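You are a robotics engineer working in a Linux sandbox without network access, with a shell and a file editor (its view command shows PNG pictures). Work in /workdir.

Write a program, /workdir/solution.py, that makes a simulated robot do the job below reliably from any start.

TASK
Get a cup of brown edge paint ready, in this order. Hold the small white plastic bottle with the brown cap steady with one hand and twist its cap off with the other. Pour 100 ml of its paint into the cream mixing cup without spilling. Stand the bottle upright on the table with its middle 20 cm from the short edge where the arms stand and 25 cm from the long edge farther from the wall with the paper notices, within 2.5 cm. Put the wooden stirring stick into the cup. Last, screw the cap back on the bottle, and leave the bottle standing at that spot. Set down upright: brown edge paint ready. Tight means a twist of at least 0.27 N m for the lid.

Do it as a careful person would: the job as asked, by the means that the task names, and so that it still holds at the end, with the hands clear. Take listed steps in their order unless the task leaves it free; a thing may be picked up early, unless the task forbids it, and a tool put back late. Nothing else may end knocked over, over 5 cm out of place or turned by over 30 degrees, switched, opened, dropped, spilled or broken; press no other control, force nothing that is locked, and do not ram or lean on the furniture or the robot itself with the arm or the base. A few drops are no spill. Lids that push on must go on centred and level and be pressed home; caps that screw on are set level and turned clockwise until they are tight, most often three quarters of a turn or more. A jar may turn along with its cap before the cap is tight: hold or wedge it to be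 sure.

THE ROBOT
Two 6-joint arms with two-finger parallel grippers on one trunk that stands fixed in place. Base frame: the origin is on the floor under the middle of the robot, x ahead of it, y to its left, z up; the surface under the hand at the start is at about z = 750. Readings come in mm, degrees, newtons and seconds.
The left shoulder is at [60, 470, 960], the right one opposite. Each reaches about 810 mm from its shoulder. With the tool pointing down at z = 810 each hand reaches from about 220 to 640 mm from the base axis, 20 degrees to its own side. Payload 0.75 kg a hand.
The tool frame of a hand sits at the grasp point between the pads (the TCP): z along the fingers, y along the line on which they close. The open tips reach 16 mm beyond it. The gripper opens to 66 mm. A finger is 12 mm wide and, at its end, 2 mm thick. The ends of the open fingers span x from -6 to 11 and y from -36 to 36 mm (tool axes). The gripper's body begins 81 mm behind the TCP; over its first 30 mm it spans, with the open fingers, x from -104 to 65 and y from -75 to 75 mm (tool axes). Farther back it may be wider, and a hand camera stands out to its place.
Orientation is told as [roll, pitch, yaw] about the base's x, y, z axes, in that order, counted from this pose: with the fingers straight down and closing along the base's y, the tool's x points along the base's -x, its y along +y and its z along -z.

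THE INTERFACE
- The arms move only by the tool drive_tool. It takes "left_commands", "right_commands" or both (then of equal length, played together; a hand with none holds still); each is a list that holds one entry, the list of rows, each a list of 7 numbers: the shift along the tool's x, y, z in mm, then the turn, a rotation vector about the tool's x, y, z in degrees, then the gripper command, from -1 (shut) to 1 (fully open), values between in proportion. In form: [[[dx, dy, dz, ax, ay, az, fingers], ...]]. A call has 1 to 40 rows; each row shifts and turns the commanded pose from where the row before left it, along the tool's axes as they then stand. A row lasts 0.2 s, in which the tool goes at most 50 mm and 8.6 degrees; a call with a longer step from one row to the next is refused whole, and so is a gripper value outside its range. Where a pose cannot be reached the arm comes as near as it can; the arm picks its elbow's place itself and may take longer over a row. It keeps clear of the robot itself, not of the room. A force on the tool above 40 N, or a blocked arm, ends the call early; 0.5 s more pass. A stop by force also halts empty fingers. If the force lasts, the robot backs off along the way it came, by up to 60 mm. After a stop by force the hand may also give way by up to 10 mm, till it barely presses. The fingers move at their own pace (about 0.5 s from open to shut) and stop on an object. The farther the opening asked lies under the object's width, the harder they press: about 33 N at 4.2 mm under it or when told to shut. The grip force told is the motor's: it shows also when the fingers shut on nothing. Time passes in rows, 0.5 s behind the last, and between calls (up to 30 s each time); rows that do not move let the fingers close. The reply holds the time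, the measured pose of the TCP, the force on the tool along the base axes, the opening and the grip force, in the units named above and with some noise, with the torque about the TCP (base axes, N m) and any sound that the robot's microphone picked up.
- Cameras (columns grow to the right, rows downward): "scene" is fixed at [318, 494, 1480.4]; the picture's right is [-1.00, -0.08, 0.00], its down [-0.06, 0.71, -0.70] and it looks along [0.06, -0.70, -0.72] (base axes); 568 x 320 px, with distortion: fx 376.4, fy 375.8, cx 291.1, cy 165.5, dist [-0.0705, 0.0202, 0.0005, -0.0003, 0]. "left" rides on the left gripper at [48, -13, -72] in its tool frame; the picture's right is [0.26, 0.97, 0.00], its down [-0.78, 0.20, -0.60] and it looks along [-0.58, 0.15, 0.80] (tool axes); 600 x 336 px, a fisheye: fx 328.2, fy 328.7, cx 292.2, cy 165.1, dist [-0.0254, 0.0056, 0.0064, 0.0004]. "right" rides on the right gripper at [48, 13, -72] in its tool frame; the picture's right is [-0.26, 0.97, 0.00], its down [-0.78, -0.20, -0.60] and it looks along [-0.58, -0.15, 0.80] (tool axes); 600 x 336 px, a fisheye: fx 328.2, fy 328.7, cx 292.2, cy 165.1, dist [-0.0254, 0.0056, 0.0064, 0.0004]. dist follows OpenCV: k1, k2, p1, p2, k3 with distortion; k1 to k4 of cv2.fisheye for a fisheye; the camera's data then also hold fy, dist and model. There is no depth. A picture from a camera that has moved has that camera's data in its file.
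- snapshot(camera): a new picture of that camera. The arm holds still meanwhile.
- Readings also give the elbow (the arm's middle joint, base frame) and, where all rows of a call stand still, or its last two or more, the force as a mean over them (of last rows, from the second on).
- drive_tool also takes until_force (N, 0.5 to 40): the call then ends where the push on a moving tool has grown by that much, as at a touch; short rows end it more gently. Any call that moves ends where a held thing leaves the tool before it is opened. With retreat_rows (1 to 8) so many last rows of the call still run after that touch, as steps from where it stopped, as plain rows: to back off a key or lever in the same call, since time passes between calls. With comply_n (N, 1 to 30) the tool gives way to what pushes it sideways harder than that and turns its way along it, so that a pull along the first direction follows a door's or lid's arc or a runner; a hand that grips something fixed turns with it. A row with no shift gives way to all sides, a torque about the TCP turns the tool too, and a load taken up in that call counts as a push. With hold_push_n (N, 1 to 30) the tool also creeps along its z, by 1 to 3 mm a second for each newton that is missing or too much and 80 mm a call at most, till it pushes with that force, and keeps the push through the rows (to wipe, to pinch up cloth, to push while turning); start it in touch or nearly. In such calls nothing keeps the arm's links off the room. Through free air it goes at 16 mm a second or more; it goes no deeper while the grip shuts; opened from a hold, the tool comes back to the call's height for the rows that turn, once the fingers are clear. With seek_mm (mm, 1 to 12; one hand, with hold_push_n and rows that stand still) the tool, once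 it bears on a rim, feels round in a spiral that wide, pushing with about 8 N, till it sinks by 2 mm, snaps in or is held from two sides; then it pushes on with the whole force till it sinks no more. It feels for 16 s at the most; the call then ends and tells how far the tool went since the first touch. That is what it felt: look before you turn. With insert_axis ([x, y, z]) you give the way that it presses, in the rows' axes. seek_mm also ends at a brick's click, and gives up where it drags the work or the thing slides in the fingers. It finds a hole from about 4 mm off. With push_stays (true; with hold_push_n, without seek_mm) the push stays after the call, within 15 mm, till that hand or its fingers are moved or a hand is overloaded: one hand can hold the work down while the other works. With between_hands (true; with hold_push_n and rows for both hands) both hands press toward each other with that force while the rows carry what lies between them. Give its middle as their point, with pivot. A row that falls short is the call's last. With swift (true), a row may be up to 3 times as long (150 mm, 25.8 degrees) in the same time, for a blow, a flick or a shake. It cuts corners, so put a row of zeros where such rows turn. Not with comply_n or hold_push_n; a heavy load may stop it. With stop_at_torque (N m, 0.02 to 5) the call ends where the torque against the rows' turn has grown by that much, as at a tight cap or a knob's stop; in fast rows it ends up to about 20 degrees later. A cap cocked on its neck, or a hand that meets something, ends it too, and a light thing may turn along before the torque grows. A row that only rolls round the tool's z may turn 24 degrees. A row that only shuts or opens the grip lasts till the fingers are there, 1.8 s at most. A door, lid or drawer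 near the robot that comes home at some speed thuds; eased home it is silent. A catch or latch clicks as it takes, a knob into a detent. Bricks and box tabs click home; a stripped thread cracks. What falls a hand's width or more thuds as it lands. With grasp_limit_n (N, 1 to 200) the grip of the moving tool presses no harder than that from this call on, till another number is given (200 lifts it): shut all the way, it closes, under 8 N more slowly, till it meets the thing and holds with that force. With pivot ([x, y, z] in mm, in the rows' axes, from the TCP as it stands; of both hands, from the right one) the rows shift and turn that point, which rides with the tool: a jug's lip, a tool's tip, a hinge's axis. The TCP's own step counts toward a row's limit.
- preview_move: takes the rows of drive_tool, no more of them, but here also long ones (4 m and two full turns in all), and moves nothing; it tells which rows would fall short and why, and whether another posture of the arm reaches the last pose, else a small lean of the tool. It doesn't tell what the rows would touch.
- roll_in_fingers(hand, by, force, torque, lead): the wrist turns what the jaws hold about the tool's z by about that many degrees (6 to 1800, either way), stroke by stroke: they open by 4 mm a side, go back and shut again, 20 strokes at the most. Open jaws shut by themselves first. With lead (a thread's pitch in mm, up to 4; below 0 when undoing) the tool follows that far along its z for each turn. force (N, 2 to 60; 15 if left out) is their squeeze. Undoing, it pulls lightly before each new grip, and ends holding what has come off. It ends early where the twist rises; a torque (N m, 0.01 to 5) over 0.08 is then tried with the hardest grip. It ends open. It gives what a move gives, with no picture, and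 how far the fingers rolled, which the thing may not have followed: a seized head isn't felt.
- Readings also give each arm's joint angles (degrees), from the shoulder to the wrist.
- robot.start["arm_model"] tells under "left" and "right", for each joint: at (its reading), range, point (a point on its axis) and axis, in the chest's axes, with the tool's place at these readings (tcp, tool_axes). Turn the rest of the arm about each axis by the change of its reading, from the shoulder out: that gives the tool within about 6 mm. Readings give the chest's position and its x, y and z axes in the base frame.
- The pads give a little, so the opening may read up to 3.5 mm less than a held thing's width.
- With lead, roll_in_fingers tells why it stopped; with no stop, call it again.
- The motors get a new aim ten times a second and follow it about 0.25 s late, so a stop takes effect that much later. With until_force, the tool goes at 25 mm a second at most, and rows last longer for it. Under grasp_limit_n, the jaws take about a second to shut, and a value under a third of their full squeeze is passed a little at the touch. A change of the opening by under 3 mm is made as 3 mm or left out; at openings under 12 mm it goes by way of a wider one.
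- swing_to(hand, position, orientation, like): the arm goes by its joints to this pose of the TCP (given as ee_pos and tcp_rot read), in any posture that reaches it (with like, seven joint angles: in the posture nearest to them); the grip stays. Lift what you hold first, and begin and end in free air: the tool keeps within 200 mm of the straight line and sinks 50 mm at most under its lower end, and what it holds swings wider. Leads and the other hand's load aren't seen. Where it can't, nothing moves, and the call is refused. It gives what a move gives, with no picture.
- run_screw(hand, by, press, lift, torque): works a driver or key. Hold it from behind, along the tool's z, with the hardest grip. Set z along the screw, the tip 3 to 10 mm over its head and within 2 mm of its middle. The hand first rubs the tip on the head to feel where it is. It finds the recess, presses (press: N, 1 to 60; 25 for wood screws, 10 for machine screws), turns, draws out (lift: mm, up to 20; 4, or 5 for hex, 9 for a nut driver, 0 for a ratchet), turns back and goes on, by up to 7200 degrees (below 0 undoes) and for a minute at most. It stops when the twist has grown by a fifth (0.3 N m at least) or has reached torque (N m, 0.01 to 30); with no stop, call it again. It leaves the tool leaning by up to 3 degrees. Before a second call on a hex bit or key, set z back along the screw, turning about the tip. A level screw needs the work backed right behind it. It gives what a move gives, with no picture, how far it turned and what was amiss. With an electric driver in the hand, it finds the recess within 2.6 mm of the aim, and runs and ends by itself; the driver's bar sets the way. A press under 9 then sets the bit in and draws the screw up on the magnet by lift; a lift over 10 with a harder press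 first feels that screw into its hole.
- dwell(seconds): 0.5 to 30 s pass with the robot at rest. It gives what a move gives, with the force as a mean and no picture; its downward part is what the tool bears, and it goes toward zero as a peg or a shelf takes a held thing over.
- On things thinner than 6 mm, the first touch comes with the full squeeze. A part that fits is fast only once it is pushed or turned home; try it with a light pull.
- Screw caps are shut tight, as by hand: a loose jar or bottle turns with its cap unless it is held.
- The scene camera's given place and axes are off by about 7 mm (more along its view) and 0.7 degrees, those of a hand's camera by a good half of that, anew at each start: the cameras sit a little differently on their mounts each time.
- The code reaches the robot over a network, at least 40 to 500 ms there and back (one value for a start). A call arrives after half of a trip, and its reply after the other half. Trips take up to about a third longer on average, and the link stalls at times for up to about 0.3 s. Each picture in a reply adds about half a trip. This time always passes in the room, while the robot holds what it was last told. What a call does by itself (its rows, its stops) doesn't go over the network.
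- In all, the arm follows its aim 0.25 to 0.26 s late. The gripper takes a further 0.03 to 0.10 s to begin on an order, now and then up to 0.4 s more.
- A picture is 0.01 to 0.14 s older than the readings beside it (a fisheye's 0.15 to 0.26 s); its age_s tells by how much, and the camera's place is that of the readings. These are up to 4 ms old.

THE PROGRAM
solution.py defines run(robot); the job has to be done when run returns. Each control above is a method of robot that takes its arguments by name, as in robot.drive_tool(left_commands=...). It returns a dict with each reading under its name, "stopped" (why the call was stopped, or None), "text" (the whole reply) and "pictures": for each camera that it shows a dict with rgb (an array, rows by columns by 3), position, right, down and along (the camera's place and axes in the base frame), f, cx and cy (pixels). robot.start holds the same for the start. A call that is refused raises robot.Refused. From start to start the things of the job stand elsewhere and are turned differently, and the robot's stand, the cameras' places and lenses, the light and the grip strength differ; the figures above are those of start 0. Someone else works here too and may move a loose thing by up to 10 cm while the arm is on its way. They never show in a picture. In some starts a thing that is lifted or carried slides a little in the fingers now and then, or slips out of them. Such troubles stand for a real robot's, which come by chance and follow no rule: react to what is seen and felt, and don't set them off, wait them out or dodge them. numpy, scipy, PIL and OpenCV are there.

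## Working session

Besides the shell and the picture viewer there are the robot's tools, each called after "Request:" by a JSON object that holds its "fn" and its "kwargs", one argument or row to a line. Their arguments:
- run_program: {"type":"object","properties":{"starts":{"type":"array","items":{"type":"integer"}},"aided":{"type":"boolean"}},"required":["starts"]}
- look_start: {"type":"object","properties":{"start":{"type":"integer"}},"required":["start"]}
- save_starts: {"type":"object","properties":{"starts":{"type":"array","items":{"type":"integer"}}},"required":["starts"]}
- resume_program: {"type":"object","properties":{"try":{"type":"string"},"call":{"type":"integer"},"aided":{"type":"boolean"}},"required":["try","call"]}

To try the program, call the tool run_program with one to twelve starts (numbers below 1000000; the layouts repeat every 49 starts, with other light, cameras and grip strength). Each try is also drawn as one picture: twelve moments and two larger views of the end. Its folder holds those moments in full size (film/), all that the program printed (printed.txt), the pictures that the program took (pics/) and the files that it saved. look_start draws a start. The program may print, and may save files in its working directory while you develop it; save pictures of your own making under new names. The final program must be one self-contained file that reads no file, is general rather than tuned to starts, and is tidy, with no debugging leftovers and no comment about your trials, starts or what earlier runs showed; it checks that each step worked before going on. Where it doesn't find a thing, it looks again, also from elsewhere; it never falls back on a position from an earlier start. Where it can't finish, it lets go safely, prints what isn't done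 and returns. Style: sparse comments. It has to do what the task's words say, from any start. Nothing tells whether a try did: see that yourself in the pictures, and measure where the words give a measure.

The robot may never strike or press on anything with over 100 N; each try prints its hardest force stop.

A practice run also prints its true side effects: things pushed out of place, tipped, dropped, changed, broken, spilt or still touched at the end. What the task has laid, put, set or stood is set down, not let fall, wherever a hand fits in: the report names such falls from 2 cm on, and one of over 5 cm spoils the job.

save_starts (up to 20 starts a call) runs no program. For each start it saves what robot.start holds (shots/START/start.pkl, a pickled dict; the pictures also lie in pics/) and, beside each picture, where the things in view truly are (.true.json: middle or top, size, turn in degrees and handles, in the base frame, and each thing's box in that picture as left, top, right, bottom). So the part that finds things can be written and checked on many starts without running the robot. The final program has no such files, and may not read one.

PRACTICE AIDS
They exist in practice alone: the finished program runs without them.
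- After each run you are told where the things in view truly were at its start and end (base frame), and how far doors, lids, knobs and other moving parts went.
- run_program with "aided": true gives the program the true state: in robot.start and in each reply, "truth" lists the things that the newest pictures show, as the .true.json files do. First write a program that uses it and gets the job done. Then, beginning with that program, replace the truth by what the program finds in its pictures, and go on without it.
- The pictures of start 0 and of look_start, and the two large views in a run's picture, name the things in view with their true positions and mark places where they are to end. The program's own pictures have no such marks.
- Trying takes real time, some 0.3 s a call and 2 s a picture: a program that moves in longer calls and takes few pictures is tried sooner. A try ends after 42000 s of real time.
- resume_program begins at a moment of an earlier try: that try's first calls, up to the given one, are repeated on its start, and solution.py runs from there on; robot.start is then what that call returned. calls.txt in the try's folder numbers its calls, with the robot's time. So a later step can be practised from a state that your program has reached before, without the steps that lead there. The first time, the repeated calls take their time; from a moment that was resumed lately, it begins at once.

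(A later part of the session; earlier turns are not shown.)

```bash
cd /workdir; cat dev/motion.py
```

```text
import collections
import contextlib
import itertools
import math

import cv2
import numpy as np

UP = np.array([0.0, 0.0, 1.0])
DOWN = np.diag([-1.0, 1.0, -1.0])
NOTHING = np.zeros((0, 4))


def rot(v):
    return cv2.Rodrigues(np.radians(np.asarray(v, float)))[0]


def rotvec(R):
    w = np.array([R[2, 1] - R[1, 2], R[0, 2] - R[2, 0], R[1, 0] - R[0, 1]]) / 2
    s, c = np.linalg.norm(w), (np.trace(R) - 1) / 2
    if s < 1e-4 and c < 0:
        return np.degrees(cv2.Rodrigues(R)[0].ravel())
    return w * math.degrees(math.atan2(s, c)) / max(s, 1e-12)


def rx(a):
    c, s = math.cos(math.radians(a)), math.sin(math.radians(a))
    return np.array([[1, 0, 0], [0, c, -s], [0, s, c]])


def ry(a):
    c, s = math.cos(math.radians(a)), math.sin(math.radians(a))
    return np.array([[c, 0, s], [0, 1, 0], [-s, 0, c]])


def rz(a):
    c, s = math.cos(math.radians(a)), math.sin(math.radians(a))
    return np.array([[c, -s, 0], [s, c, 0], [0, 0, 1]])


def unit(v):
    v = np.asarray(v, float)
    return v / np.maximum(np.linalg.norm(v, axis=-1, keepdims=True), 1e-12)


def norm(v):
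    return float(np.linalg.norm(v))


def between(a, b):
    """The least turn that takes direction a to direction b."""
    w = np.cross(a, b)
    return rot(unit(w) * math.degrees(math.atan2(norm(w), a @ b)))


def bearing(v):
    return math.degrees(math.atan2(v[1], v[0]))


def aim(heading, pitch, roll=0.0):
    """Tool axes with z toward heading, pitched down, and the camera underneath."""
    return rz(heading) @ ry(pitch - 90) @ DOWN @ rz(roll)


def wrap(a):
    return (a + 180.0) % 360.0 - 180.0


class Stuck(Exception):
    pass


class Arm:
    FLANGE = np.array([[0.0, 0, 1], [0, 1, 0], [-1, 0, 0]])
    UPPER, FORE, HAND, CRANK = 305.9, 300.0, 200.0, 11.31
    LOW = np.array([-172.0, -100, 16, -172, -102, -172])
    HIGH = np.array([172.0, 68.5, 170, 172, 123, 172])
    LAG = np.array([[-0.15, -0.55, -0.65, -0.25, 0.05, -0.25], [0.15, 1.6, 0.35, 0.25, 0.5, 0.25]])
    SPREAD = np.array([0.25, 1.1, 0.5, 0.3, 0.5, 0.3])
    FINE = np.array([0.05, 0.07, 0.1, 0.2, 0.2, 0.2])

    def __init__(self, robot, name):
        self.robot, self.name = robot, name
        self.sign = np.array([-1, 1, 1, -1, 1, -1]) if name == "left" else np.ones(6)
        self.shoulder = np.array([60.0, 470.0 if name == "left" else -470.0, 960.0])
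        self.fingers, self.lag, self.offset = 1.0, self.LAG.copy(), np.zeros(6)
        self.other, self.holds, self.load = None, None, NOTHING
        self.read(robot.start)
        self.resync()

    def forward(self, q):
        turn = rz(q[0])
        elbow = self.shoulder + self.UPPER * (turn @ ry(q[1] + self.CRANK - 90))[:, 0]
        fore = turn @ ry(q[1] + q[2] - 90)
        R = fore @ rx(q[3]) @ ry(q[4]) @ rx(q[5]) @ self.FLANGE
        return elbow + self.FORE * fore[:, 0] + self.HAND * R[:, 2], R

    def inverse(self, p, R, near):
        d = p - self.HAND * R[:, 2] - self.shoulder
        bend = math.acos(max(-1, min(1, (d @ d - self.UPPER**2 - self.FORE**2) / (2 * self.UPPER * self.FORE))))
        rise = math.atan2(d[2], math.hypot(d[0], d[1])) + math.atan2(self.FORE * math.sin(bend), self.UPPER + self.FORE * math.cos(bend))
        arm = [bearing(d), 90 - self.CRANK - math.degrees(rise), math.degrees(bend) + self.CRANK]
        W = (rz(arm[0]) @ ry(arm[1] + arm[2] - 90)).T @ R @ self.FLANGE.T
        b = math.degrees(math.acos(max(-1, min(1, W[0, 0]))))
        a, c = math.degrees(math.atan2(W[1, 0], -W[2, 0])), math.degrees(math.atan2(W[0, 1], W[0, 2]))
        wrists = np.array([(a, b, c), (a + 180, -b, c + 180)])
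        wrists[:, ::2] = near[3::2] + wrap(wrists[:, ::2] - near[3::2])
        return np.r_[arm, wrists[np.abs(wrists - near[3:]).sum(1).argmin()]]

    def span(self, point):
        return norm((point - self.shoulder)[:2])

    def fk(self, q):
        """The tool's true pose at these joint readings, which are off by self.offset."""
        return self.forward(q + self.offset)

    def ik(self, p, R, near, slack=0.0):
        q = self.inverse(p, R, near + self.offset) - self.offset
        return q if (q > self.LOW - slack).all() and (q < self.HIGH + slack).all() else None

    def balls(self, q=None, width=None, load=None):
        q = self.q if q is None else q
        p, R = self.fk(q)
        elbow = self.shoulder + self.UPPER * (rz(q[0]) @ ry(q[1] + self.CRANK - 90))[:, 0]
        hand = hand_balls(self.width if width is None else width, np.sign(self.shoulder[1]))
        return np.vstack([chain(p - self.HAND * R[:, 2], elbow, [32, 38, 42, 32, 28, 28, 32, 42]),
                          chain(elbow, self.shoulder, [42, 40, 36, 36, 36, 45]), placed(np.vstack([hand, self.load if load is None else load]), p, R)])

    def strain(self, path):
        """A cost for nearing a straight wrist, a straight elbow or a joint's end."""
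        q = np.array(path)
        ends = np.maximum(0, 9 - np.minimum(q - self.LOW, self.HIGH - q)).sum(1)
        return float((np.maximum(0, 22 - np.abs(q[:, 4])) + 0.6 * np.maximum(0, 45 - q[:, 2]) + 2 * ends).max())

    def traces(self, poses, start):
        """Joint paths through the poses: onward from start, or else one for each posture of the wrist."""
        firsts = [start]
        if start is None:
            q = self.inverse(*poses[0], np.zeros(6))
            firsts = [wrap(q), wrap(q * [1, 1, 1, 1, -1, 1] + [0, 0, 0, 180, 0, 180])]
        for q in firsts:
            path = []
            for p, R in poses:
                q, last = self.ik(p, R, q), q
                if q is None or np.abs(q - last).max() > 70:
                    break
                path.append(q)
            else:
                yield path

    def folded(self, inward):
        return np.array([inward * self.sign[0], -40, 135, 0, 80, np.clip(self.goal[5], -90, 90)])

    def detours(self, start, q):
        """Joint paths to q, more or less raised, on which the wrist is only straightened while it does not turn."""
        if start[4] * q[4] > (200 if np.abs(q - start)[[3, 5]].max() > 25 else 0):
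            yield [start, q]
        for raised in itertools.product((0, 12, 25, 40), repeat=2):
            ends = np.array([start, q]) - np.outer(raised, [0, 1, 0, 0, 0, 0])
            side, spare = np.sign(ends[:, 4]), np.maximum(np.abs(ends[:, 4]) - 20, 0)
            ends[:, 1], ends[:, 4] = np.maximum(ends[:, 1], -70), side * (20 + spare)
            if side[0] == side[1]:
                yield [start, *ends, q]
            for share in (spare[0] / max(spare.sum(), 1), 0, 1) if side[0] != side[1] else ():
                middle = np.tile(ends[0] + share * (ends[1] - ends[0]), (2, 1))
                middle[:, 4] = 20 * side
                yield [start, ends[0], *middle, ends[1], q]

    def read(self, reply):
        roll, pitch, yaw = reply[self.name + "_tcp_rot"]
        joints = np.delete(np.array(reply[self.name + "_joint angles"], float), 2) * self.sign
        self.q = self.inverse(np.array(reply[self.name + "_ee_pos"], float), rz(yaw) @ ry(pitch) @ rx(roll) @ DOWN, joints)
        self.p, self.R = self.fk(self.q)
        self.reply, self.width = reply, reply[self.name + "_grip_width"]
        self.twist = -np.array(reply[self.name + "_torque"]) @ self.R[:, 2]
        self.force = np.array(reply.get(self.name + "_mean force", reply[self.name + "_ft_force"]), float)  #D

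    def call(self, control, **arguments):
        reply = getattr(self.robot, control)(**arguments)
        self.read(reply)
        self.other.read(reply)

    def resync(self):
        self.cmd, self.goal = self.q.copy(), self.q.copy()

    def rows(self, path):
        rows, last = [], self.cmd
        for q in path:
            (p, R), (p1, R1) = self.forward(last), self.forward(q)
            n = int(max(np.linalg.norm(p1 - p) / 46, np.linalg.norm(rotvec(R.T @ R1)) / 8.3)) + 1
            for step in np.linspace(last, q, n + 1)[1:]:
                p1, R1 = self.forward(step)
                rows.append([*map(float, R.T @ (p1 - p)), *map(float, rotvec(R.T @ R1)), float(self.fingers)])
                p, R = p1, R1
            last = q
        return rows

    def play(self, path, **options):
        """Run a path of joint commands; tells why it was stopped, if it was."""
        rows = self.rows(path)
        for i in range(0, len(rows), 40):
            self.call("drive_tool", **{self.name + "_commands": [rows[i:i + 40]]}, **options)
            if self.reply["stopped"]:
                self.resync()
                return self.reply["stopped"]
            if any("out of reach" in key for key in self.reply):
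                note("FELL SHORT", [v for k, v in self.reply.items() if "reach" in k])  #D
                return self.swing(self.q) or "a pose was out of reach"
        self.cmd = np.array(path[-1])
        if np.abs(self.cmd - self.q).max() > 25:
            self.cmd, self.goal = [self.inverse(*self.forward(q), self.q) for q in (self.cmd, self.goal)]
        return None

    def swing(self, q):
        """Go to q by the joints, which also sets the commanded pose anew."""
        command = q - self.lag.mean(0)
        p, R = self.forward(command)
        R = R @ DOWN
        angles = [bearing(R[2, :0:-1]), -math.degrees(math.asin(np.clip(R[2, 0], -1, 1))), bearing(R[:, 0])]
        try:
            self.call("swing_to", hand=self.name, position=p.tolist(), orientation=angles, like=np.insert(q * self.sign, 2, 0).tolist())
        except self.robot.Refused as refusal:
            self.resync()
            return str(refusal)
        self.cmd, self.goal = (self.q, self.q) if self.reply["stopped"] else (command, q)
        return self.reply["stopped"]

    def pace(self, points, speed, turn):
        """Resample a chain of joint positions into rows, easing in and out."""
        points = np.array(points)
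        fine = np.vstack([np.linspace(a, b, max(2, int(np.abs(b - a).max() / 2) + 2))[:-1]
                          for a, b in zip(points, points[1:])] + [points[-1:]])
        poses = [self.fk(q) for q in fine]
        cost = [max(np.linalg.norm(b[0] - a[0]) / speed, np.linalg.norm(rotvec(a[1].T @ b[1])) / turn,
                    np.abs(qb - qa).max() / 9, 1e-6) for a, b, qa, qb in zip(poses, poses[1:], fine, fine[1:])]
        along = np.r_[0, np.cumsum(cost)]
        n = int(math.ceil(along[-1])) + (2 if along[-1] > 0.6 else 0)
        steps = np.minimum(np.minimum(np.arange(1, n + 1), np.arange(n, 0, -1)) / 2.5, 1)
        at = np.cumsum(steps) / steps.sum() * along[-1]
        return np.array([np.interp(at, along, fine[:, j]) for j in range(6)]).T

    def line(self, p, R):
        """The joint path along a straight line to this pose, as far as the arm reaches, and what share of the line that is."""
        path, (p0, R0) = [self.goal], self.fk(self.goal)
        turn = rotvec(R0.T @ R)
        n = int(max(norm(p - p0) / 8, norm(turn) / 3)) + 1
        for t in np.arange(1, n + 1) / n:
            q = self.ik(p0 + t * (p - p0), R0 @ rot(t * turn), path[-1], 1.4)
            if q is None:
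                break
            path.append(q)
        return path, (len(path) - 1) / n

    def drive(self, path, free=True, **options):
        """Lead each joint by the lag that its friction causes, and in free air learn that lag."""
        at, command, way, commands = self.q, self.cmd, np.zeros(6), []
        turned = at
        for q in path:
            step = np.sign(q - at) * (np.abs(q - at) > self.FINE)
            turned = np.where(step * way < 0, at, turned)
            way, at = np.where(step != 0, step, way), np.where(step != 0, q, at)
            command = np.where(step > 0, q - self.lag[0], np.where(step < 0, q - self.lag[1], command))
            commands.append(command)
        self.goal = np.array(path[-1])
        stopped = self.play(commands, **options)
        if free and not stopped:
            short = at - self.q
            stuck = (self.q - turned) * way < 0.05
            change = np.where(stuck, way * np.maximum(np.abs(short), 0.08 * (self.LAG[1] - self.LAG[0])), 0.7 * short)
            self.lag = np.clip(self.lag - change * [way > 0, way < 0], self.LAG - self.SPREAD, self.LAG + self.SPREAD)
        return stopped

    def follow(self, points, speed=30.0, turn=6.0, **options):
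        points = np.array([self.goal, *points])
        # Rows cannot take the wrist through straight.
        for i in np.flatnonzero(points[:-1, 4] * points[1:, 4] < 0):
            a, b = points[i:i + 2]
            before, after = [a + (b - a) * np.clip((a[4] - bend * np.sign(a[4])) / (a[4] - b[4]), 0, 1) for bend in (20, -20)]
            return (self.follow([*points[1:i + 1], before], speed, turn, **options) or self.swing(after)
                    or self.follow(points[i + 1:], speed, turn, **options))
        return self.drive(self.pace(points, speed, turn), **options)

    def go(self, p, R=None, settle=0.0, least=1.0, **options):
        path, share = self.line(np.asarray(p, float), self.fk(self.goal)[1] if R is None else R)
        if share < least:
            raise Stuck(f"the {self.name} hand cannot reach {np.round(p)}")
        stopped = self.follow(path, **options)
        if settle and not stopped:
            self.settle(settle)
        return stopped

    def settle(self, tolerance):
        """Close in on the goal; sticky joints overshoot, so less is asked with each try."""
        p, R = self.fk(self.goal)
        for enough in tolerance * np.array([1, 1, 1, 1.3, 1.7, 2.1, 2.5]):
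            if norm(self.p - p) < enough and norm(rotvec(R.T @ self.R)) < 0.6 * enough:
                break
            self.drive([self.goal])

    def relax(self):
        """Command the middle of each joint's friction band, so that the arm does not creep."""
        self.play([self.q - self.lag.mean(0)])
        self.goal = self.q.copy()

    def grip(self, opening, rows=1, **options):
        self.fingers = float(np.clip(opening / 33.0 - 1, -1, 1))
        return self.play([self.cmd] * rows, **options)
```

```bash
cd /workdir; cat dev/job.py; cat dev/plan.py
```

```text
class Estimate:
    """A Kalman filter for each arm's joint and camera offsets, the scene camera's error and the places of fixed things."""

    HAND = [1, 0.7, 1.2, 2.3, 2.3, 2.8, 0.4, 0.4, 0.4]
    SIGMA = {"left": HAND, "right": HAND, "scene": [7, 7, 9, 0.7, 0.7, 0.7], "bottle": [300, 300], "cup": [300, 300], "table": [300, 300, 60]}

    def __init__(self):
        ends = itertools.accumulate(map(len, self.SIGMA.values()))
        self.part = {name: slice(end - len(sigma), end) for end, (name, sigma) in zip(ends, self.SIGMA.items())}
        self.P = np.diag(np.concatenate(list(self.SIGMA.values())) ** 2)
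        self.x = np.zeros(len(self.P))

    def __getitem__(self, name):
        return self.x[self.part[name]]

    def doubt(self, name):
        return np.diag(np.concatenate([np.multiply(sigma, part == name) for part, sigma in self.SIGMA.items()]) ** 2)

    def loosen(self, name, share):
        self.P = self.P + share**2 * self.doubt(name)

    def update(self, misfit, noise, anew=None):
        """Take in a measurement whose misfit(state) is zero but for noise, unless it is too unlikely."""
        x, P = self.x, self.P + self.doubt(anew) if anew else self.P
        for _ in range(3):
            r = misfit(x)
            H = np.stack([(misfit(x + 0.01 * e) - r) / 0.01 for e in np.eye(len(x))], 1)
            weight, surprise = np.linalg.inv(H @ P @ H.T + noise), H @ (x - self.x) - r
            gain = P @ H.T @ weight
            x = self.x + gain @ surprise
        self.last = surprise, surprise @ weight @ surprise  #D
        if surprise @ weight @ surprise > 28:
            return False
        keep = np.eye(len(x)) - gain @ H
        self.x, self.P = x, keep @ P @ keep.T + gain @ noise @ gain.T
        return True


class Watch(Room):
    """Finds the things and the table's spot, and keeps their places up to date."""

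    HEIGHT = {"bottle": TABLE + BOTTLE, "cup": TABLE + CUP}
    WORK_SPAN = 1000.0

    def __init__(self, robot):
        super().__init__(robot)
        pictures = robot.start["pictures"]
        scene = View(pictures["scene"], "scene")
        self.known, self.scene, self.shifts, self.mistaken = Estimate(), (scene.eye, scene.R), 0, {}
        self.capped, self.cup_home, self.cup_shifted = True, None, np.zeros(3)
        self.poured, self.tightness, self.faults = 0.0, 0.0, []
        for arm in self.arms.values():
            arm.camera = calibrate_mount(pictures[arm.name], arm.p, arm.R, arm.width)

    def camera_pose(self, camera, state):
        error = state[self.known.part[camera]]
        if camera == "scene":
            return self.scene[0] + error[:3], self.scene[1] @ rot(error[3:])
        arm = self.arms[camera]
        p, R = arm.forward(arm.q + error[:6])
        R = R @ rot(error[6:])
        return p + R @ arm.camera[0], arm.camera[1] @ R.T

    def look(self, camera):
        view = View(self.robot.snapshot(camera=camera)["pictures"][camera], camera)
        view.eye, view.R = self.camera_pose(camera, self.known.x)
        for arm in self.arms.values():
            if arm.name == camera:
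                hide_hand(view, arm, arm.p, arm.R)
                self.known.loosen(camera, 0.03)
            else:
                view.hide_balls(arm.balls()[:-len(arm.load) if arm.holds == "bottle" else None])
        return view

    def learn(self, view, name, misfit, noise):
        """Take in a sighting with its misfit(eye, turn, place) and set the view right; gives the turn that took, or None."""
        def under(state):
            eye, R = self.camera_pose(view.camera, state)
            return misfit(eye, R.T @ view.R, state[self.known.part[name]])

        taken = self.known.update(under, noise)
        note("learn", view.camera, name, taken, self.known.last[0].round(1), round(self.known.last[1], 1))  #D
        if not taken:
            if not self.known.update(under, noise, anew=name):
                return None
            self.shifts += 1
        for arm in self.arms.values():
            arm.offset = self.known[arm.name][:6].copy()
            arm.p, arm.R = arm.fk(arm.q)
        before = view.R
        view.eye, view.R = self.camera_pose(view.camera, self.known.x)
        return view.R.T @ before

    def learn_round(self, view, name, found):
        """Take in a sighting of the standing bottle or cup; gives it as seen from the corrected view."""
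        ray = found.place - view.eye
        noise = found.spread + np.diag([*[0.8 + 0.002 * norm(ray)] * 3, *[0.6 if view.fisheye else 3] * 2]) ** 2
        noise[:3, :3] += np.outer(ray, ray) * 0.012**2

        def misfit(eye, turn, place):
            return np.r_[eye + turn @ ray - [*place, self.HEIGHT[name]], np.degrees(np.array(across(UP)) @ turn @ found.axis)]

        turn = self.learn(view, name, misfit, noise)
        if turn is None:
            return None
        if name == "cup" or self.cup is not None:
            self.cup = np.r_[self.known["cup"], self.HEIGHT["cup"]]
        if name == "bottle":
            self.mouth = np.r_[self.known["bottle"], self.HEIGHT["bottle"]]
        return found._replace(place=view.eye + turn @ ray, axis=turn @ found.axis)

    def learn_corner(self, view, found):
        rays = corner_points(found.x) - view.eye

        def misfit(eye, turn, table):
            turned = rays @ turn.T
            corner, long, short = eye + turned * (TABLE - eye[2]) / turned[:, 2:]
            return np.r_[corner[:2] - table[:2], bearing(long - corner) - table[2], bearing(short - corner) + 90 - table[2]]

        self.learn(view, "table", misfit, found.spread + np.diag([*[0.8 + 0.003 * norm(rays[0])] * 2, 0.3, 0.3]) ** 2)

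    def own_view(self, arm):
        """A new picture of the hand's camera, in the tool frame."""
        view = View(self.robot.snapshot(camera=arm.name)["pictures"][arm.name], arm.name)
        view.eye, view.R = arm.camera
        return view

    def field(self, arm):
        """What the hand's camera has in sight, in the tool frame."""
        view = View(self.robot.start["pictures"][arm.name], arm.name)
        view.eye, view.R = arm.camera
        hide_hand(view, arm, np.zeros(3), np.eye(3))
        return view

    def bottle_slid(self):
        """Measure how the bottle lies in the left hand, and tell whether that has changed."""
        arm, view = self.left, self.own_view(self.left)
        if arm.width < 40:
            raise Stuck("the bottle has slipped out of the hand")
        x = find_slide(view, lambda x: held_bottle_outline(Lathe(*slid(x, arm.mouth, arm.up), view.eye)))
        note("bottle in hand", *find_slide.last, arm.mouth)  #D
        if x is None or norm(x) < 5.5:
            return False
        arm.mouth, arm.up = slid(x, arm.mouth, arm.up)
        arm.load = bottle_balls(arm.mouth, arm.up)
        return True

    def peer(self, arm, poses, points, unlike=()):
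        """Look from the one of those poses that shows most of the points and is turned well away from those in unlike."""
        field, other, choices = self.field(arm), arm.other.balls(), []
        if self.mouth is not None:
            other = np.vstack([other, bottle_balls(self.mouth, UP)])
        for p, R in poses:
            seen = field.sees((points - p) @ R) & in_sight(p + R @ field.eye, points, other)
            likeness = sum(max(0, np.trace(R.T @ used) - 1) for used in unlike)
            choices.append((80 - 80 * seen.mean() + 25 * likeness, [(p, R)], None))
        self.travel(arm, self.plan(arm, choices, "look", need=25, want=50)[0][0])
        return self.look(arm.name)

    def scan(self, shows, arm):
        """Whether shows(view) holds for the scene camera, or else for the hand's camera at one place or another."""
        if shows(self.look("scene")):
            return True
        found = False
        for place in ((420, -60), (350, 80), (560, 60), (560, -140), (340, -200)):
            with contextlib.suppress(Stuck):
                target = np.array([*place, TABLE + 50])
                poses = self.viewpoints(arm, target, (300, 360), (60, 75), range(0, 360, 30))
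                found = found or bool(shows(self.peer(arm, poses, grid(target, [120, 120, 0], 40))))
        self.park(arm)
        return found

    def places(self, view, name, near, reach):
        """Where in the arms' common field the thing's top may seem to be, given how little is known of a hand camera's tilt."""
        tilt = math.sqrt(np.diag(self.known.P)[self.known.part[view.camera]][4])
        places = grid([*near[:2], self.HEIGHT[name]], [reach, reach, 12 * tilt * view.fisheye], [5, 5, 8])
        away = lambda point: np.linalg.norm((places - point)[:, :2], axis=1)
        good = np.maximum(away(self.left.shoulder), away(self.right.shoulder)) < self.WORK_SPAN
        return places[good & (away(self.mistaken[name]) > 45) if name in self.mistaken else good]

    def spot_bottle(self, view, near=(475, -30), reach=340):
        found = find_bottle(view, self.places(view, "bottle", near, reach), 5, self.capped)
        return found and self.learn_round(view, "bottle", found)

    def spot_cup(self, view, near=(475, -30), reach=340, share=0.5):
        places = self.places(view, "cup", near, reach)
        if "bottle" not in (self.left.holds, self.right.holds):
            view.hide_balls(bottle_balls(self.mouth, UP))
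            places = places[np.linalg.norm((places - self.mouth)[:, :2], axis=1) > 58]
        found = find_cup(view, places, 5)
        return found and found.share > share and self.learn_round(view, "cup", found)

    def hide_things(self, view):
        view.hide_balls(bottle_balls(self.mouth, UP))
        view.hide_balls(chain(self.cup - 15 * UP, self.cup - 65 * UP, [36, 33, 30]))

    def spot_stick(self, view, near=(450, -30), reach=380):
        self.hide_things(view)
        found = find_stick(view, near, reach, lambda P: self.on_table(P, 0, 600))
        self.stick = self.stick if found is None else found
        return found is not None

    def spot_cap(self, view, near=(450, -80), reach=340):
        self.hide_things(view)
        places = grid([*near[:2], TABLE + 8], [reach, reach, 4 * view.fisheye], 3)
        found = find_cap(view, places[self.on_table(places, 0, 600)], 3)
        note("cap", view.camera, found and (found.place, np.degrees(found.axis[:2]), found.share))  #D
        self.cap = found.place if found else self.cap
        return bool(found)

    def seek(self, name, arm):
        if not self.scan(getattr(self, "spot_" + name), arm):
            raise Stuck(f"the {name} is not to be found")

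    def cup_moved(self, view=None):
        """Whether the view shows that the cup was shifted, or None if it does not show the cup."""
        before = self.cup
        return norm(self.cup - before) > 8 if self.spot_cup(view or self.look("scene"), self.cup, 130, 0.65) else None

    def sight_bottle(self, arm, reach):
        """Measure the standing bottle from close by."""
        view = self.look(arm.name)
        for half, high, step in ((min(reach, 10), 4, 2), (min(reach, 36), 9, 3), (reach, 5, 5))[:1 + (reach > 10) + (reach > 36)]:
            found = find_bottle(view, grid(self.mouth, [half, half, high], step), step, self.capped)
            if found and (found.share > 0.65 or half == reach):
                break
        found = found and self.learn_round(view, "bottle", found)
        if found:
            self.mouth = found.place
            note("sight", arm.name, self.mouth, np.degrees(found[1][:2]), round(found.share, 2), "tool", (found[0] - arm.p) @ arm.R, "dq", arm.offset.round(1))  #D
        return bool(found)

    def calibrate(self, arm):
        """Look at bottle and cup from several sides, which tells how far the arm's readings are off."""
        used, sightings = [], {"bottle": 0, "cup": 0}
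        while sum(sightings.values()) < 7 and len(used) < 6:
            points = np.vstack([grid(self.mouth - 60 * UP, [32, 32, 80], [32, 32, 80]), grid(self.cup - 40 * UP, [35, 35, 45], [35, 35, 45])])
            poses = self.viewpoints(arm, points.mean(0), (250, 330), (30, 42, 54), range(0, 360, 30), ((0, -0.17),))
            view = self.peer(arm, poses, points, used)
            used.append(arm.R)
            sightings["bottle"] += bool(self.spot_bottle(view, self.mouth, 60))
            sightings["cup"] += bool(self.spot_cup(view, self.cup, 60, 0.65))
            for name, place in (("bottle", self.mouth), ("cup", self.cup)):
                if len(used) == 3 and not sightings[name]:
                    self.mistaken[name] = place
                    raise Stuck(f"the {name} is not where it seemed to be")
        note("dq", len(used), arm.offset.round(1), np.sqrt(np.diag(self.known.P))[self.known.part[arm.name]][:6].round(1))  #D

    def find_table(self):
        for guess in ((230, 130), (240, -10), (330, 230)):
            corner, heading = np.array([*guess, TABLE]), 0
            for distance in (330, 210, 210):
                # From over the table, the shelf below it stays out of sight.
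                poses = self.viewpoints(self.left, corner + rz(heading) @ [25, -35, 0], [distance], [89], [0], ((0, -0.17), (0, 0.1)))
                view = self.peer(self.left, poses, corner_outline([*corner[:2], heading, heading])[0])
                hide_platform(view)
                heading, place, _ = find_corner(view, corner, 200, 5.0, np.arange(-60, 61, 1.5))
                found = fit(view, corner_outline, [*place[:2], heading, heading], [10, 10, 3, 3], (10, 6, 3, 2), floor=6.0)
                note("corner", found.x, found.met[:40].sum(), found.met[40:].sum())  #D
                if found.met.reshape(2, -1).sum(1).min() < 10:
                    break
                if distance < 300 and norm(found.x[:2] - corner[:2]) < 25:
                    return self.learn_corner(view, found)
                corner, heading = np.array([*found.x[:2], TABLE]), found.x[2:].mean()
        raise Stuck("the table's corner is not to be found")

    def bottle_put(self, mouth):
        self.mouth, self.known["bottle"][:] = mouth, mouth[:2]
        self.known.loosen("bottle", 0.01)

    def survey(self):
        for _ in range(3):
            self.known, self.shifts, self.cup = Estimate(), 0, None
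            try:
                self.seek("bottle", self.right)
                self.seek("cup", self.left)
            finally:
                self.mistaken = {}
            self.park(self.right)
            self.calibrate(self.left)
            self.find_table()
            self.park(self.left)
            self.calibrate(self.right)
            self.park(self.right)
            view = self.look("scene")
            self.spot_bottle(view, self.mouth, 130)
            self.spot_cup(view, self.cup, 130, 0.65)
            note("survey", self.mouth, self.cup, self.known["table"], self.spot(), self.shifts)  #D
            # A thing that was shifted meanwhile may have been taken for an error of the arm.
            if not self.shifts:
                break
        self.cup_home = self.cup

    def table(self):
        return np.r_[self.known["table"][:2], TABLE], rz(self.known["table"][2])

    def on_table(self, P, margin, width):
        corner, R = self.table()
        u, v = np.moveaxis((P - corner) @ R, -1, 0)[:2]
        return (u > margin) & (v < -margin) & (v > -width)

    def spot(self):
        corner, R = self.table()
        return corner + R @ [200, -250, BOTTLE]


def hide_hand(view, arm, p, R, but_cap=False):
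    for side in (1, -1):
        view.hide_hull((FINGER + [0, arm.width / 2, 0]) * [1, side, 1] @ R.T + p)
    if arm.holds == "cap" and not but_cap:
        lathe = Lathe(p + R @ arm.load[0, :3], R[:, 2], view.eye)
        view.hide_hull(np.vstack([lathe.arc(17.5, h, 0, 2 * np.pi, 20)[0] for h in (-8.5, 8.5)]))


class Room:
    """Where the things are, and how the arms get round them."""

    def __init__(self, robot):
        self.robot, self.left, self.right = robot, Arm(robot, "left"), Arm(robot, "right")
        self.left.other, self.right.other = self.right, self.left
        self.arms = {"left": self.left, "right": self.right}
        self.mouth = self.cup = self.stick = self.handle = self.cap = None
        self.setbacks, self.dice = 0, np.random.default_rng(0)

    def gap(self, arm, q, other, width=None, load=None, touching=()):
        balls = arm.balls(q, width, load)
        low = balls[:BODY_BALLS] if "table" in touching else balls
        # Beyond the strip of table that the job uses lie other things, to be passed well above.
        floor = TABLE + np.clip(-330 - low[:, 1], 0, 110)
        gaps = [2 * (low[:, 2] - low[:, 3] - floor).min() + 5, platform_gap(balls)]
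        if gaps[1] < 60:
            # The robot keeps its own distance from the platform, going by its readings.
            gaps.append(platform_gap(arm.balls(q - arm.offset, width, NOTHING)) - 9)
        if "arm" not in touching:
            gaps.append(ball_gap(balls, other) - 5)
        if self.cup is not None and "cup" not in touching:
            gaps.append(post_gap(balls, self.cup, 35))
        if self.mouth is not None and "bottle" not in (*touching, arm.holds, arm.other.holds):
            gaps += [post_gap(balls, self.mouth + 3 * UP, 17), post_gap(balls, self.mouth - 36 * UP, 28)]
        if self.handle is not None:
            gaps.append(post_gap(balls, self.handle, 28))
        if self.cap is not None and "cap" not in touching:
            gaps.append(post_gap(balls, self.cap + 8 * UP, 17))
        return min(gaps)

    def rank(self, arm, choices, need=10, want=40, start=None, other=None, bent=0, **how):
        """Of choices (cost, poses, tag), the one with the best joint path, as (cost, path, tag), or None; bent asks for a side of the wrist."""
        other, best = arm.other.balls() if other is None else other, None
        # After a setback, other ways and narrower ones are tried, too.
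        need, whim = need * (1 - 0.2 * self.setbacks), lambda: 5 * self.setbacks * self.dice.uniform(-1, 1)
        paths = [(cost + whim() + arm.strain(path) + 0.02 * np.abs(path[0] - arm.goal).sum(), path, tag)
                 for cost, poses, tag in choices for path in arm.traces(poses, start) if bent * path[-1][4] >= 0]
        for cost, path, tag in sorted(paths, key=lambda choice: choice[0]):
            if best and cost >= best[0]:
                break
            gap = want
            for q in path[::-1]:
                gap = min(gap, self.gap(arm, q, other, **how))
                if gap < need:
                    break
            if gap >= need and (not best or cost + want - gap < best[0]):
                best = cost + want - gap, path, tag
                self.last_gap = gap  #D
        return best

    def plan(self, arm, choices, purpose, **how):
        best = self.rank(arm, choices, **how)
        if best is None:
            raise Stuck(f"the {arm.name} hand finds no clear way to {purpose}")
        note("plan", purpose, round(best[0]), "gap", round(self.last_gap), best[1][-1].round())  #D
        return best[1:]

    def way(self, arm, q, paths):
        """The best of these joint paths to q, if one is clear."""
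        other, best = arm.other.balls(), None
        ends = [self.gap(arm, end, other) for end in (arm.goal, q)]
        for length, path in sorted(((np.abs(np.diff(path, axis=0)) @ [1, 1, 1, 0.3, 0.3, 0.3]).sum(), np.array(path).tolist()) for path in paths):
            if best and length >= best[0]:
                break
            steps = arm.pace(path, 25, 10)
            places = np.array([arm.fk(step)[0] for step in steps])
            wanted = np.minimum(45, np.min([end + 0.25 * np.linalg.norm(places - arm.fk(at)[0], axis=1)
                                            for end, at in zip(ends, (arm.goal, q))], 0))
            gaps = np.array([self.gap(arm, step, other) for step in steps])
            cost = length + 6 * max((wanted - gaps).max(), 0)
            if gaps.min() > min(12, min(ends) - 4) and (not best or cost < best[0]):
                best = cost, path

    def travel(self, arm, q):
        home = arm.folded(-15)
        roundabout = (a + b[1:] for a, b in itertools.product(list(arm.detours(arm.goal, home))[::4], list(arm.detours(home, q))[::3]))
        path = self.way(arm, q, arm.detours(arm.goal, q)) or self.way(arm, q, roundabout)
        if not path:
            raise Stuck(f"the {arm.name} hand finds no clear way")
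        self.check(arm, arm.follow(path[1:], speed=36, turn=8))

    def check(self, arm, stopped):
        if stopped:
            raise Stuck(f"the {arm.name} hand was stopped: {stopped}")

    def park(self, arm):
        """Fold the arm where it hides least of the table from the scene camera."""
        eye, table = np.array(self.robot.start["pictures"]["scene"]["position"]), grid([450, -40, TABLE + 50], [250, 250, 0], 50)
        self.travel(arm, max(map(arm.folded, (10, -15, 35)), key=lambda q: in_sight(eye, table, arm.balls(q)).mean()))

    def viewpoints(self, arm, target, distances, rises, azimuths, spots=((0, -0.17),)):
        """Tool poses from which the hand's camera has the target at one of those spots of its picture."""
        eye, axes = arm.camera
        for spot, distance, rise, azimuth in itertools.product(spots, distances, rises, azimuths):
            ray, back = unit([*spot, 1]) @ axes, rz(azimuth) @ ry(-rise)[:, 0]
            first = between(ray, -back)
            for spin in range(0, 360, 20):
                R = rot(spin * back) @ first
                if R[2, 2] < -0.15:
                    yield target + distance * back - R @ eye, R
```

```bash
cd /workdir; sed -n 1,270p dev/steps.py
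```

```text
GRASP, PITCHES, CAP_DEPTH, CAP_GAPE, STICK_GRIP = 72.0, (9, 14), 7.0, 48.0, 57.0
DOSE, POUR_SPAN, TWIST, WRIST_SPRING, HOOK, OFF_CENTRE, REGRIPS = 100.0, 760.0, 0.43, 0.19, 11.0, 3.0, 3
TILTS = np.array([0, 15, 30, 45, 55, 62, 70, 78, 86, 94, 102, 114.0])
HELD_ML = np.array([[40, 52, 60, 68, 72, 76, 80, 84, 88, 92, 96, 100, 104, 114], [320, 285, 260, 238, 223, 200, 166, 127, 89, 55, 28, 14, 6, -14.0]])


def withdrawn(R, length):
    """The way back from a grip on the bottle, along which the hand's camera keeps it in sight."""
    if R[2, 2] < -0.5:
        return length * unit(UP - 3 * R[:, 2] * [1, 1, 0])
    return max(0, 0.5 * length - 15) * UP - length * unit(R[:, 2] * [1, 1, 0])


class Job(Watch):
    def side_grasps(self, mouth, pitches):
        """Level grips of the left hand on the bottle; pitches holds a cost for each pitch of the hand."""
        for off, pitch in itertools.product(range(-80, 81, 3), pitches):
            R = aim(bearing(mouth - self.left.shoulder) + off, pitch)
            yield 0.1 * abs(off) + pitches[pitch], [(mouth - GRASP * UP + withdrawn(R, back), R) for back in (85, 48, 20, -5)], R

    def grasp_cost(self, mouth, pitches=PITCHES):
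        grasps = self.side_grasps(mouth, dict(zip(pitches, pitches)))
        best = self.rank(self.left, grasps, need=6, bent=-1, width=66, load=NOTHING, touching=("bottle", "arm"))
        return best[0] if best else 200

    def cap_grasps(self, cap, leans, wrist=None):
        arm = self.right
        for lean in leans:
            for heading in bearing(cap - arm.shoulder) + (np.arange(-30, 31, 15) if lean else np.arange(0, 360, 4)):
                R = aim(heading, 90 - lean)
                poses = [(cap - CAP_DEPTH * R[:, 2] + withdrawn(R, back), R) for back in (70, 30, 0)]
                q = arm.ik(*poses[-1], np.array([0, 0, 0, 0, 90, 0]))
                if q is not None:
                    yield lean + (0 if wrist is None else 3 * abs(q[5] - wrist)), poses, R

    def under_right(self, mouth, margin=0):
        return self.right.span(mouth) < 556 - margin

    def free_places(self, near):
        """Places on the table that are clear of the other things and of the bottle's spot, the nearest first."""
        places = grid([*near[:2], TABLE], [240, 240, 0], 12)
        away = lambda point: np.linalg.norm((places - point)[:, :2], axis=1)
        good = self.on_table(places, 60, 330) & (away(self.cup) > 105) & (away(self.spot()) > 40)
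        if self.handle is None and "stick" not in (self.left.holds, self.right.holds) and self.scan(self.spot_stick, self.right):
            good &= np.all([away(point) > 45 for point in stick_outline(self.stick)[0]], 0)
        if self.cap is not None:
            good &= away(self.cap) > 70
        order = np.argsort(away(near) + np.maximum(0, 160 - away(self.cup)))
        return places[order[good[order]]]

    def work_spot(self):
        """The nearest free place for the bottle's mouth that suits both hands."""
        for place in self.free_places(self.mouth) + BOTTLE * UP:
            if self.under_right(place, 16) and self.left.span(place) < 735 and self.grasp_cost(place) < 42:
                return place
        raise Stuck("there is no free place for the bottle")

    def close_on_bottle(self, arm, widths):
        arm.relax()
        arm.grip(0)
        note("closed", arm.name, arm.width)  #D
        if not widths[0] < arm.width < widths[1]:
            arm.grip(66)
            return False
        arm.mouth, arm.up = (self.mouth - arm.p) @ arm.R, UP @ arm.R
        arm.holds, arm.load = "bottle", bottle_balls(arm.mouth, arm.up)
        self.bottle_put(self.mouth)
        return True

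    def find_again(self, name, arm):
        self.park(arm)
        self.seek(name, arm)

    def take_bottle(self):
        arm = self.left
        arm.grip(66)
        for _ in range(6):
            aimed = self.mouth.copy()
            # The hand's pitch on the bottle stays till that stands at its spot, so it has to suit the spot, too.
            pitches = {pitch: self.grasp_cost(self.spot(), [pitch]) for pitch in PITCHES}
            path, R = self.plan(arm, self.side_grasps(aimed, pitches), "the bottle", need=4, bent=-1, touching=("bottle",))
            self.travel(arm, path[0])
            if not self.sight_bottle(arm, 130):
                self.find_again("bottle", arm)
                continue
            if self.cup_moved() or norm((self.mouth - aimed)[:2]) > 15:
                continue
            for back, reach in ((48, 10), (24, 10), (-2, 0)):
                self.check(arm, arm.go(self.mouth - GRASP * UP + withdrawn(R, back), R, speed=10, settle=1.0))
                if reach and not self.sight_bottle(arm, reach):
                    break
            else:
                if self.close_on_bottle(arm, (46, 58)):
                    return
            self.back_off(arm)
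        raise Stuck("the bottle could not be gripped")

    def back_off(self, arm, length=85):
        p, R = arm.fk(arm.goal)
        poses = [(p + withdrawn(R, back), R) for back in np.linspace(0, length, 7)]
        path = next((path for n in (7, 6, 5, 4) for path in arm.traces(poses[:n], arm.goal)), None)
        self.check(arm, arm.follow(path, speed=12) if path else "out of reach")

    def gape(self, arm):
        """How wide to open; over the hand that holds the bottle, wide open fingers would brush its motor."""
        return CAP_GAPE if arm.other.holds == "bottle" else 66

    def reach_cap(self, leans, wrist=None):
        """Bring the open right hand round the cap."""
        arm = self.right
        arm.grip(self.gape(arm))
        for again in range(6):
            aimed = self.mouth.copy()
            grasps = self.cap_grasps(self.mouth + CAP_SEAT * UP, leans, wrist and wrist - 15 * again)
            path, R = self.plan(arm, grasps, "the cap", touching=("bottle", "arm"))
            self.travel(arm, path[0])
            if not self.sight_bottle(arm, 130):
                self.find_again("bottle", arm)
                continue
            if norm((self.mouth - aimed)[:2]) > 15:
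                continue
            for back, enough in ((35, 0.7), (0, 0.7), (0, 0.7), (0, 0.9), (0, 1.3), (0, 1.7), (0, 2.0)):
                target = self.mouth + CAP_SEAT * UP - CAP_DEPTH * R[:, 2] + withdrawn(R, back)
                if norm((target - arm.p) * [1, 1, 0.5]) < enough:
                    break
                self.check(arm, arm.go(target, R, speed=8, settle=1.0 if back else 0.6))
                note("cap", target, arm.p - target, arm.q, arm.q - arm.goal, arm.cmd - arm.q, arm.lag)  #D
                arm.relax()
                if not self.sight_bottle(arm, 10):
                    break
            if norm(self.mouth + CAP_SEAT * UP - CAP_DEPTH * R[:, 2] - arm.p) < 2.5:
                return
            self.back_off(arm, 50)
        raise Stuck("the cap could not be reached")

    def upright(self, arm):
        R = arm.fk(arm.goal)[1]
        return between(R @ arm.up, UP) @ R

    def carries(self, arm, end, turn):
        """Poses that take the bottle upright to end, past the cup or over it."""
        p, R = arm.fk(arm.goal)
        start, R = p + R @ arm.mouth, self.upright(arm)
        for lift in (34, 126):
            z = max(TABLE + BOTTLE + lift, min(start[2], end[2]))
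            n = int(max(norm(end - start) / 25, abs(turn) / 8)) + 2
            places = [(*start[:2], z)], np.linspace((*start[:2], z), (*end[:2], z), n)[1:], np.linspace((*end[:2], z), end, 4)[1:]
            turns = [0, *np.linspace(0, turn, n)[1:], turn, turn, turn]
            yield lift / 5, [(place - rz(a) @ R @ arm.mouth, rz(a) @ R) for place, a in zip(np.vstack(places), turns)]

    def carry(self, arm, place):
        """Stand the held bottle with its mouth at place, and keep hold of it."""
        def choices():
            for turn in range(-100, 101, 4):
                R = rz(turn) @ self.upright(arm)
                poses = [(place - R @ arm.mouth + withdrawn(R, back), R) for back in (-4, 45, 85)]
                away = self.rank(arm, [(0, poses, None)], need=4, width=66, load=NOTHING, touching=("arm", "bottle"))
                for cost, poses in self.carries(arm, place + 15 * UP, turn) if away else ():
                    yield cost + 0.05 * abs(turn) + away[0], poses, None

        path, _ = self.plan(arm, choices(), "carry the bottle", need=5, start=arm.goal, touching=("table",))
        self.check(arm, arm.follow(path[:-1], speed=18, turn=4))
        if arm is self.left:
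            self.bottle_slid()
        R = self.upright(arm)
        self.check(arm, arm.go(place + 15 * UP - R @ arm.mouth, R, speed=10, turn=4, settle=1.5))
        if not self.press_down(arm, 20, 40):
            raise Stuck("the bottle does not come to rest on the table")
        self.bottle_put(arm.p + arm.R @ arm.mouth)

    def press_down(self, arm, first, most):
        """Lower the hand till it falls short of its command, and tell whether it did."""
        p = arm.fk(arm.goal)[0]
        for depth in range(first, most + 1, 3):
            self.check(arm, arm.go(p - depth * UP, least=0, speed=4, free=False))
            note("down", depth, (arm.p - p).round(1), arm.force.round())  #D
            if arm.p[2] > p[2] - depth + 3.5:
                arm.relax()
                return True
        return False

    def let_go(self, arm):
        arm.relax()
        arm.grip(self.gape(arm), rows=2)
        arm.holds, arm.load = None, NOTHING
        self.back_off(arm, 85 if arm is self.left else 50)

    def carry_by_cap(self, place):
        arm = self.right
        self.reach_cap((0, 15, 30, 45))
        if not self.close_on_bottle(arm, (28, 36)):
            raise Stuck("the bottle could not be taken by its cap")
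        self.carry(arm, place)
        self.let_go(arm)
        self.sight_bottle(arm, 36)
        self.park(arm)

    def hindrance(self, cup, span=math.inf):
        """How much a cup at that place would hinder the left hand: at the bottle's spot, or by standing beyond its span."""
        self.cup, actual = cup, self.cup
        cost = self.grasp_cost(self.spot()) if norm((cup - self.spot())[:2]) > 75 and self.left.span(cup) < span else 200
        self.cup = actual
        return cost

    def cup_shifts(self, arm, span):
        """Ways to take the cup by its rim and set it a little aside."""
        things = np.vstack([self.mouth, *stick_outline(self.stick)[0]])
        most = math.inf if self.hindrance(self.cup, span) > 150 else 45
        for shift in (length * rz(azimuth)[:, 0] for length in (35, 43, 90) for azimuth in range(0, 360, 30)):
            way = np.linspace(self.cup, self.cup + shift, 4)[1:]
            gaps = np.linalg.norm((way[:, None] - things)[..., :2], axis=-1).min(0)
            astray = norm(self.cup_shifted + shift)
            if astray > most or gaps[0] < 75 or gaps[1:].min() < 38 or not self.on_table(way[-1], 45, 330):
                continue
            hindrance = self.hindrance(way[-1], span)
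            cost = hindrance + 2 * astray + 0.5 * max(0, self.left.span(way[-1]) - 720)
            for lean, off, side in itertools.product((15, 30, 45), (-30, 0, 30), (1, -1)) if hindrance < 150 else ():
                R = aim(bearing(self.cup - arm.shoulder) + off, 90 - lean)
                out = side * R[:, 1]
                p = self.cup + 33.3 * out - 12 * UP - 8 * R[:, 2]
                places = p + withdrawn(R, 120) - 20 * out, p + 42 * UP, p, p + 7 * UP, p + shift + 7 * UP, p + shift, p + shift + 50 * UP
                yield cost + 0.3 * abs(lean - 30), [(place, R) for place in places], shift

    def shift_cup(self, arm, path, shift):
        arm.grip(66)
        self.travel(arm, path[0])
        if self.cup_moved(self.look(arm.name)):
            return
        arm.grip(26)
        for q in path[1:3]:
            self.check(arm, arm.go(*arm.fk(q), speed=10, settle=1.5))
        arm.relax()
        level = arm.p[2]
        try:
            arm.grip(0, grasp_limit_n=20)
            self.look(arm.name)  #D
            self.check(arm, arm.follow(path[3:5], speed=5))
            self.check(arm, arm.go([*arm.fk(path[5])[0][:2], level], speed=3, settle=1.5))
            self.look(arm.name)  #D
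        finally:
            arm.relax()
            arm.grip(26, rows=3, grasp_limit_n=200)
        self.check(arm, arm.go(*arm.fk(path[6]), speed=8))
        arm.grip(66)
        self.cup, self.cup_shifted = self.cup + shift, self.cup_shifted + shift
        self.known.loosen("cup", 1)

    def make_room(self, span=POUR_SPAN):
        """Shift the cup, by less than 5 cm if that will do, where it bars the way to the bottle's spot or stands too far to pour into."""
        for _ in range(4):
            if self.hindrance(self.cup, span) < (64 if norm(self.cup - self.cup_home) < 15 else 150):
                return
            if self.left.holds and self.right.holds:
                self.lay_cap_aside()
            arms = [arm for arm in self.arms.values() if not arm.holds]
            self.seek("stick", arms[0])
            plans = [(self.rank(arm, self.cup_shifts(arm, span), width=26, touching=("cup",)), arm) for arm in arms]
            best, arm = min(plans, key=lambda plan: plan[0][0] if plan[0] else math.inf)
            if not best:
                return
            note("cup shift", arm.name, round(best[0]), self.cup, best[2])  #D
            self.shift_cup(arm, *best[1:])
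            self.find_again("cup", arm)

    def hold_bottle(self):
        """End with the left hand holding the bottle on the table, where the right hand can stand over it."""
        arm, place = self.left, None
        if not arm.holds:
```

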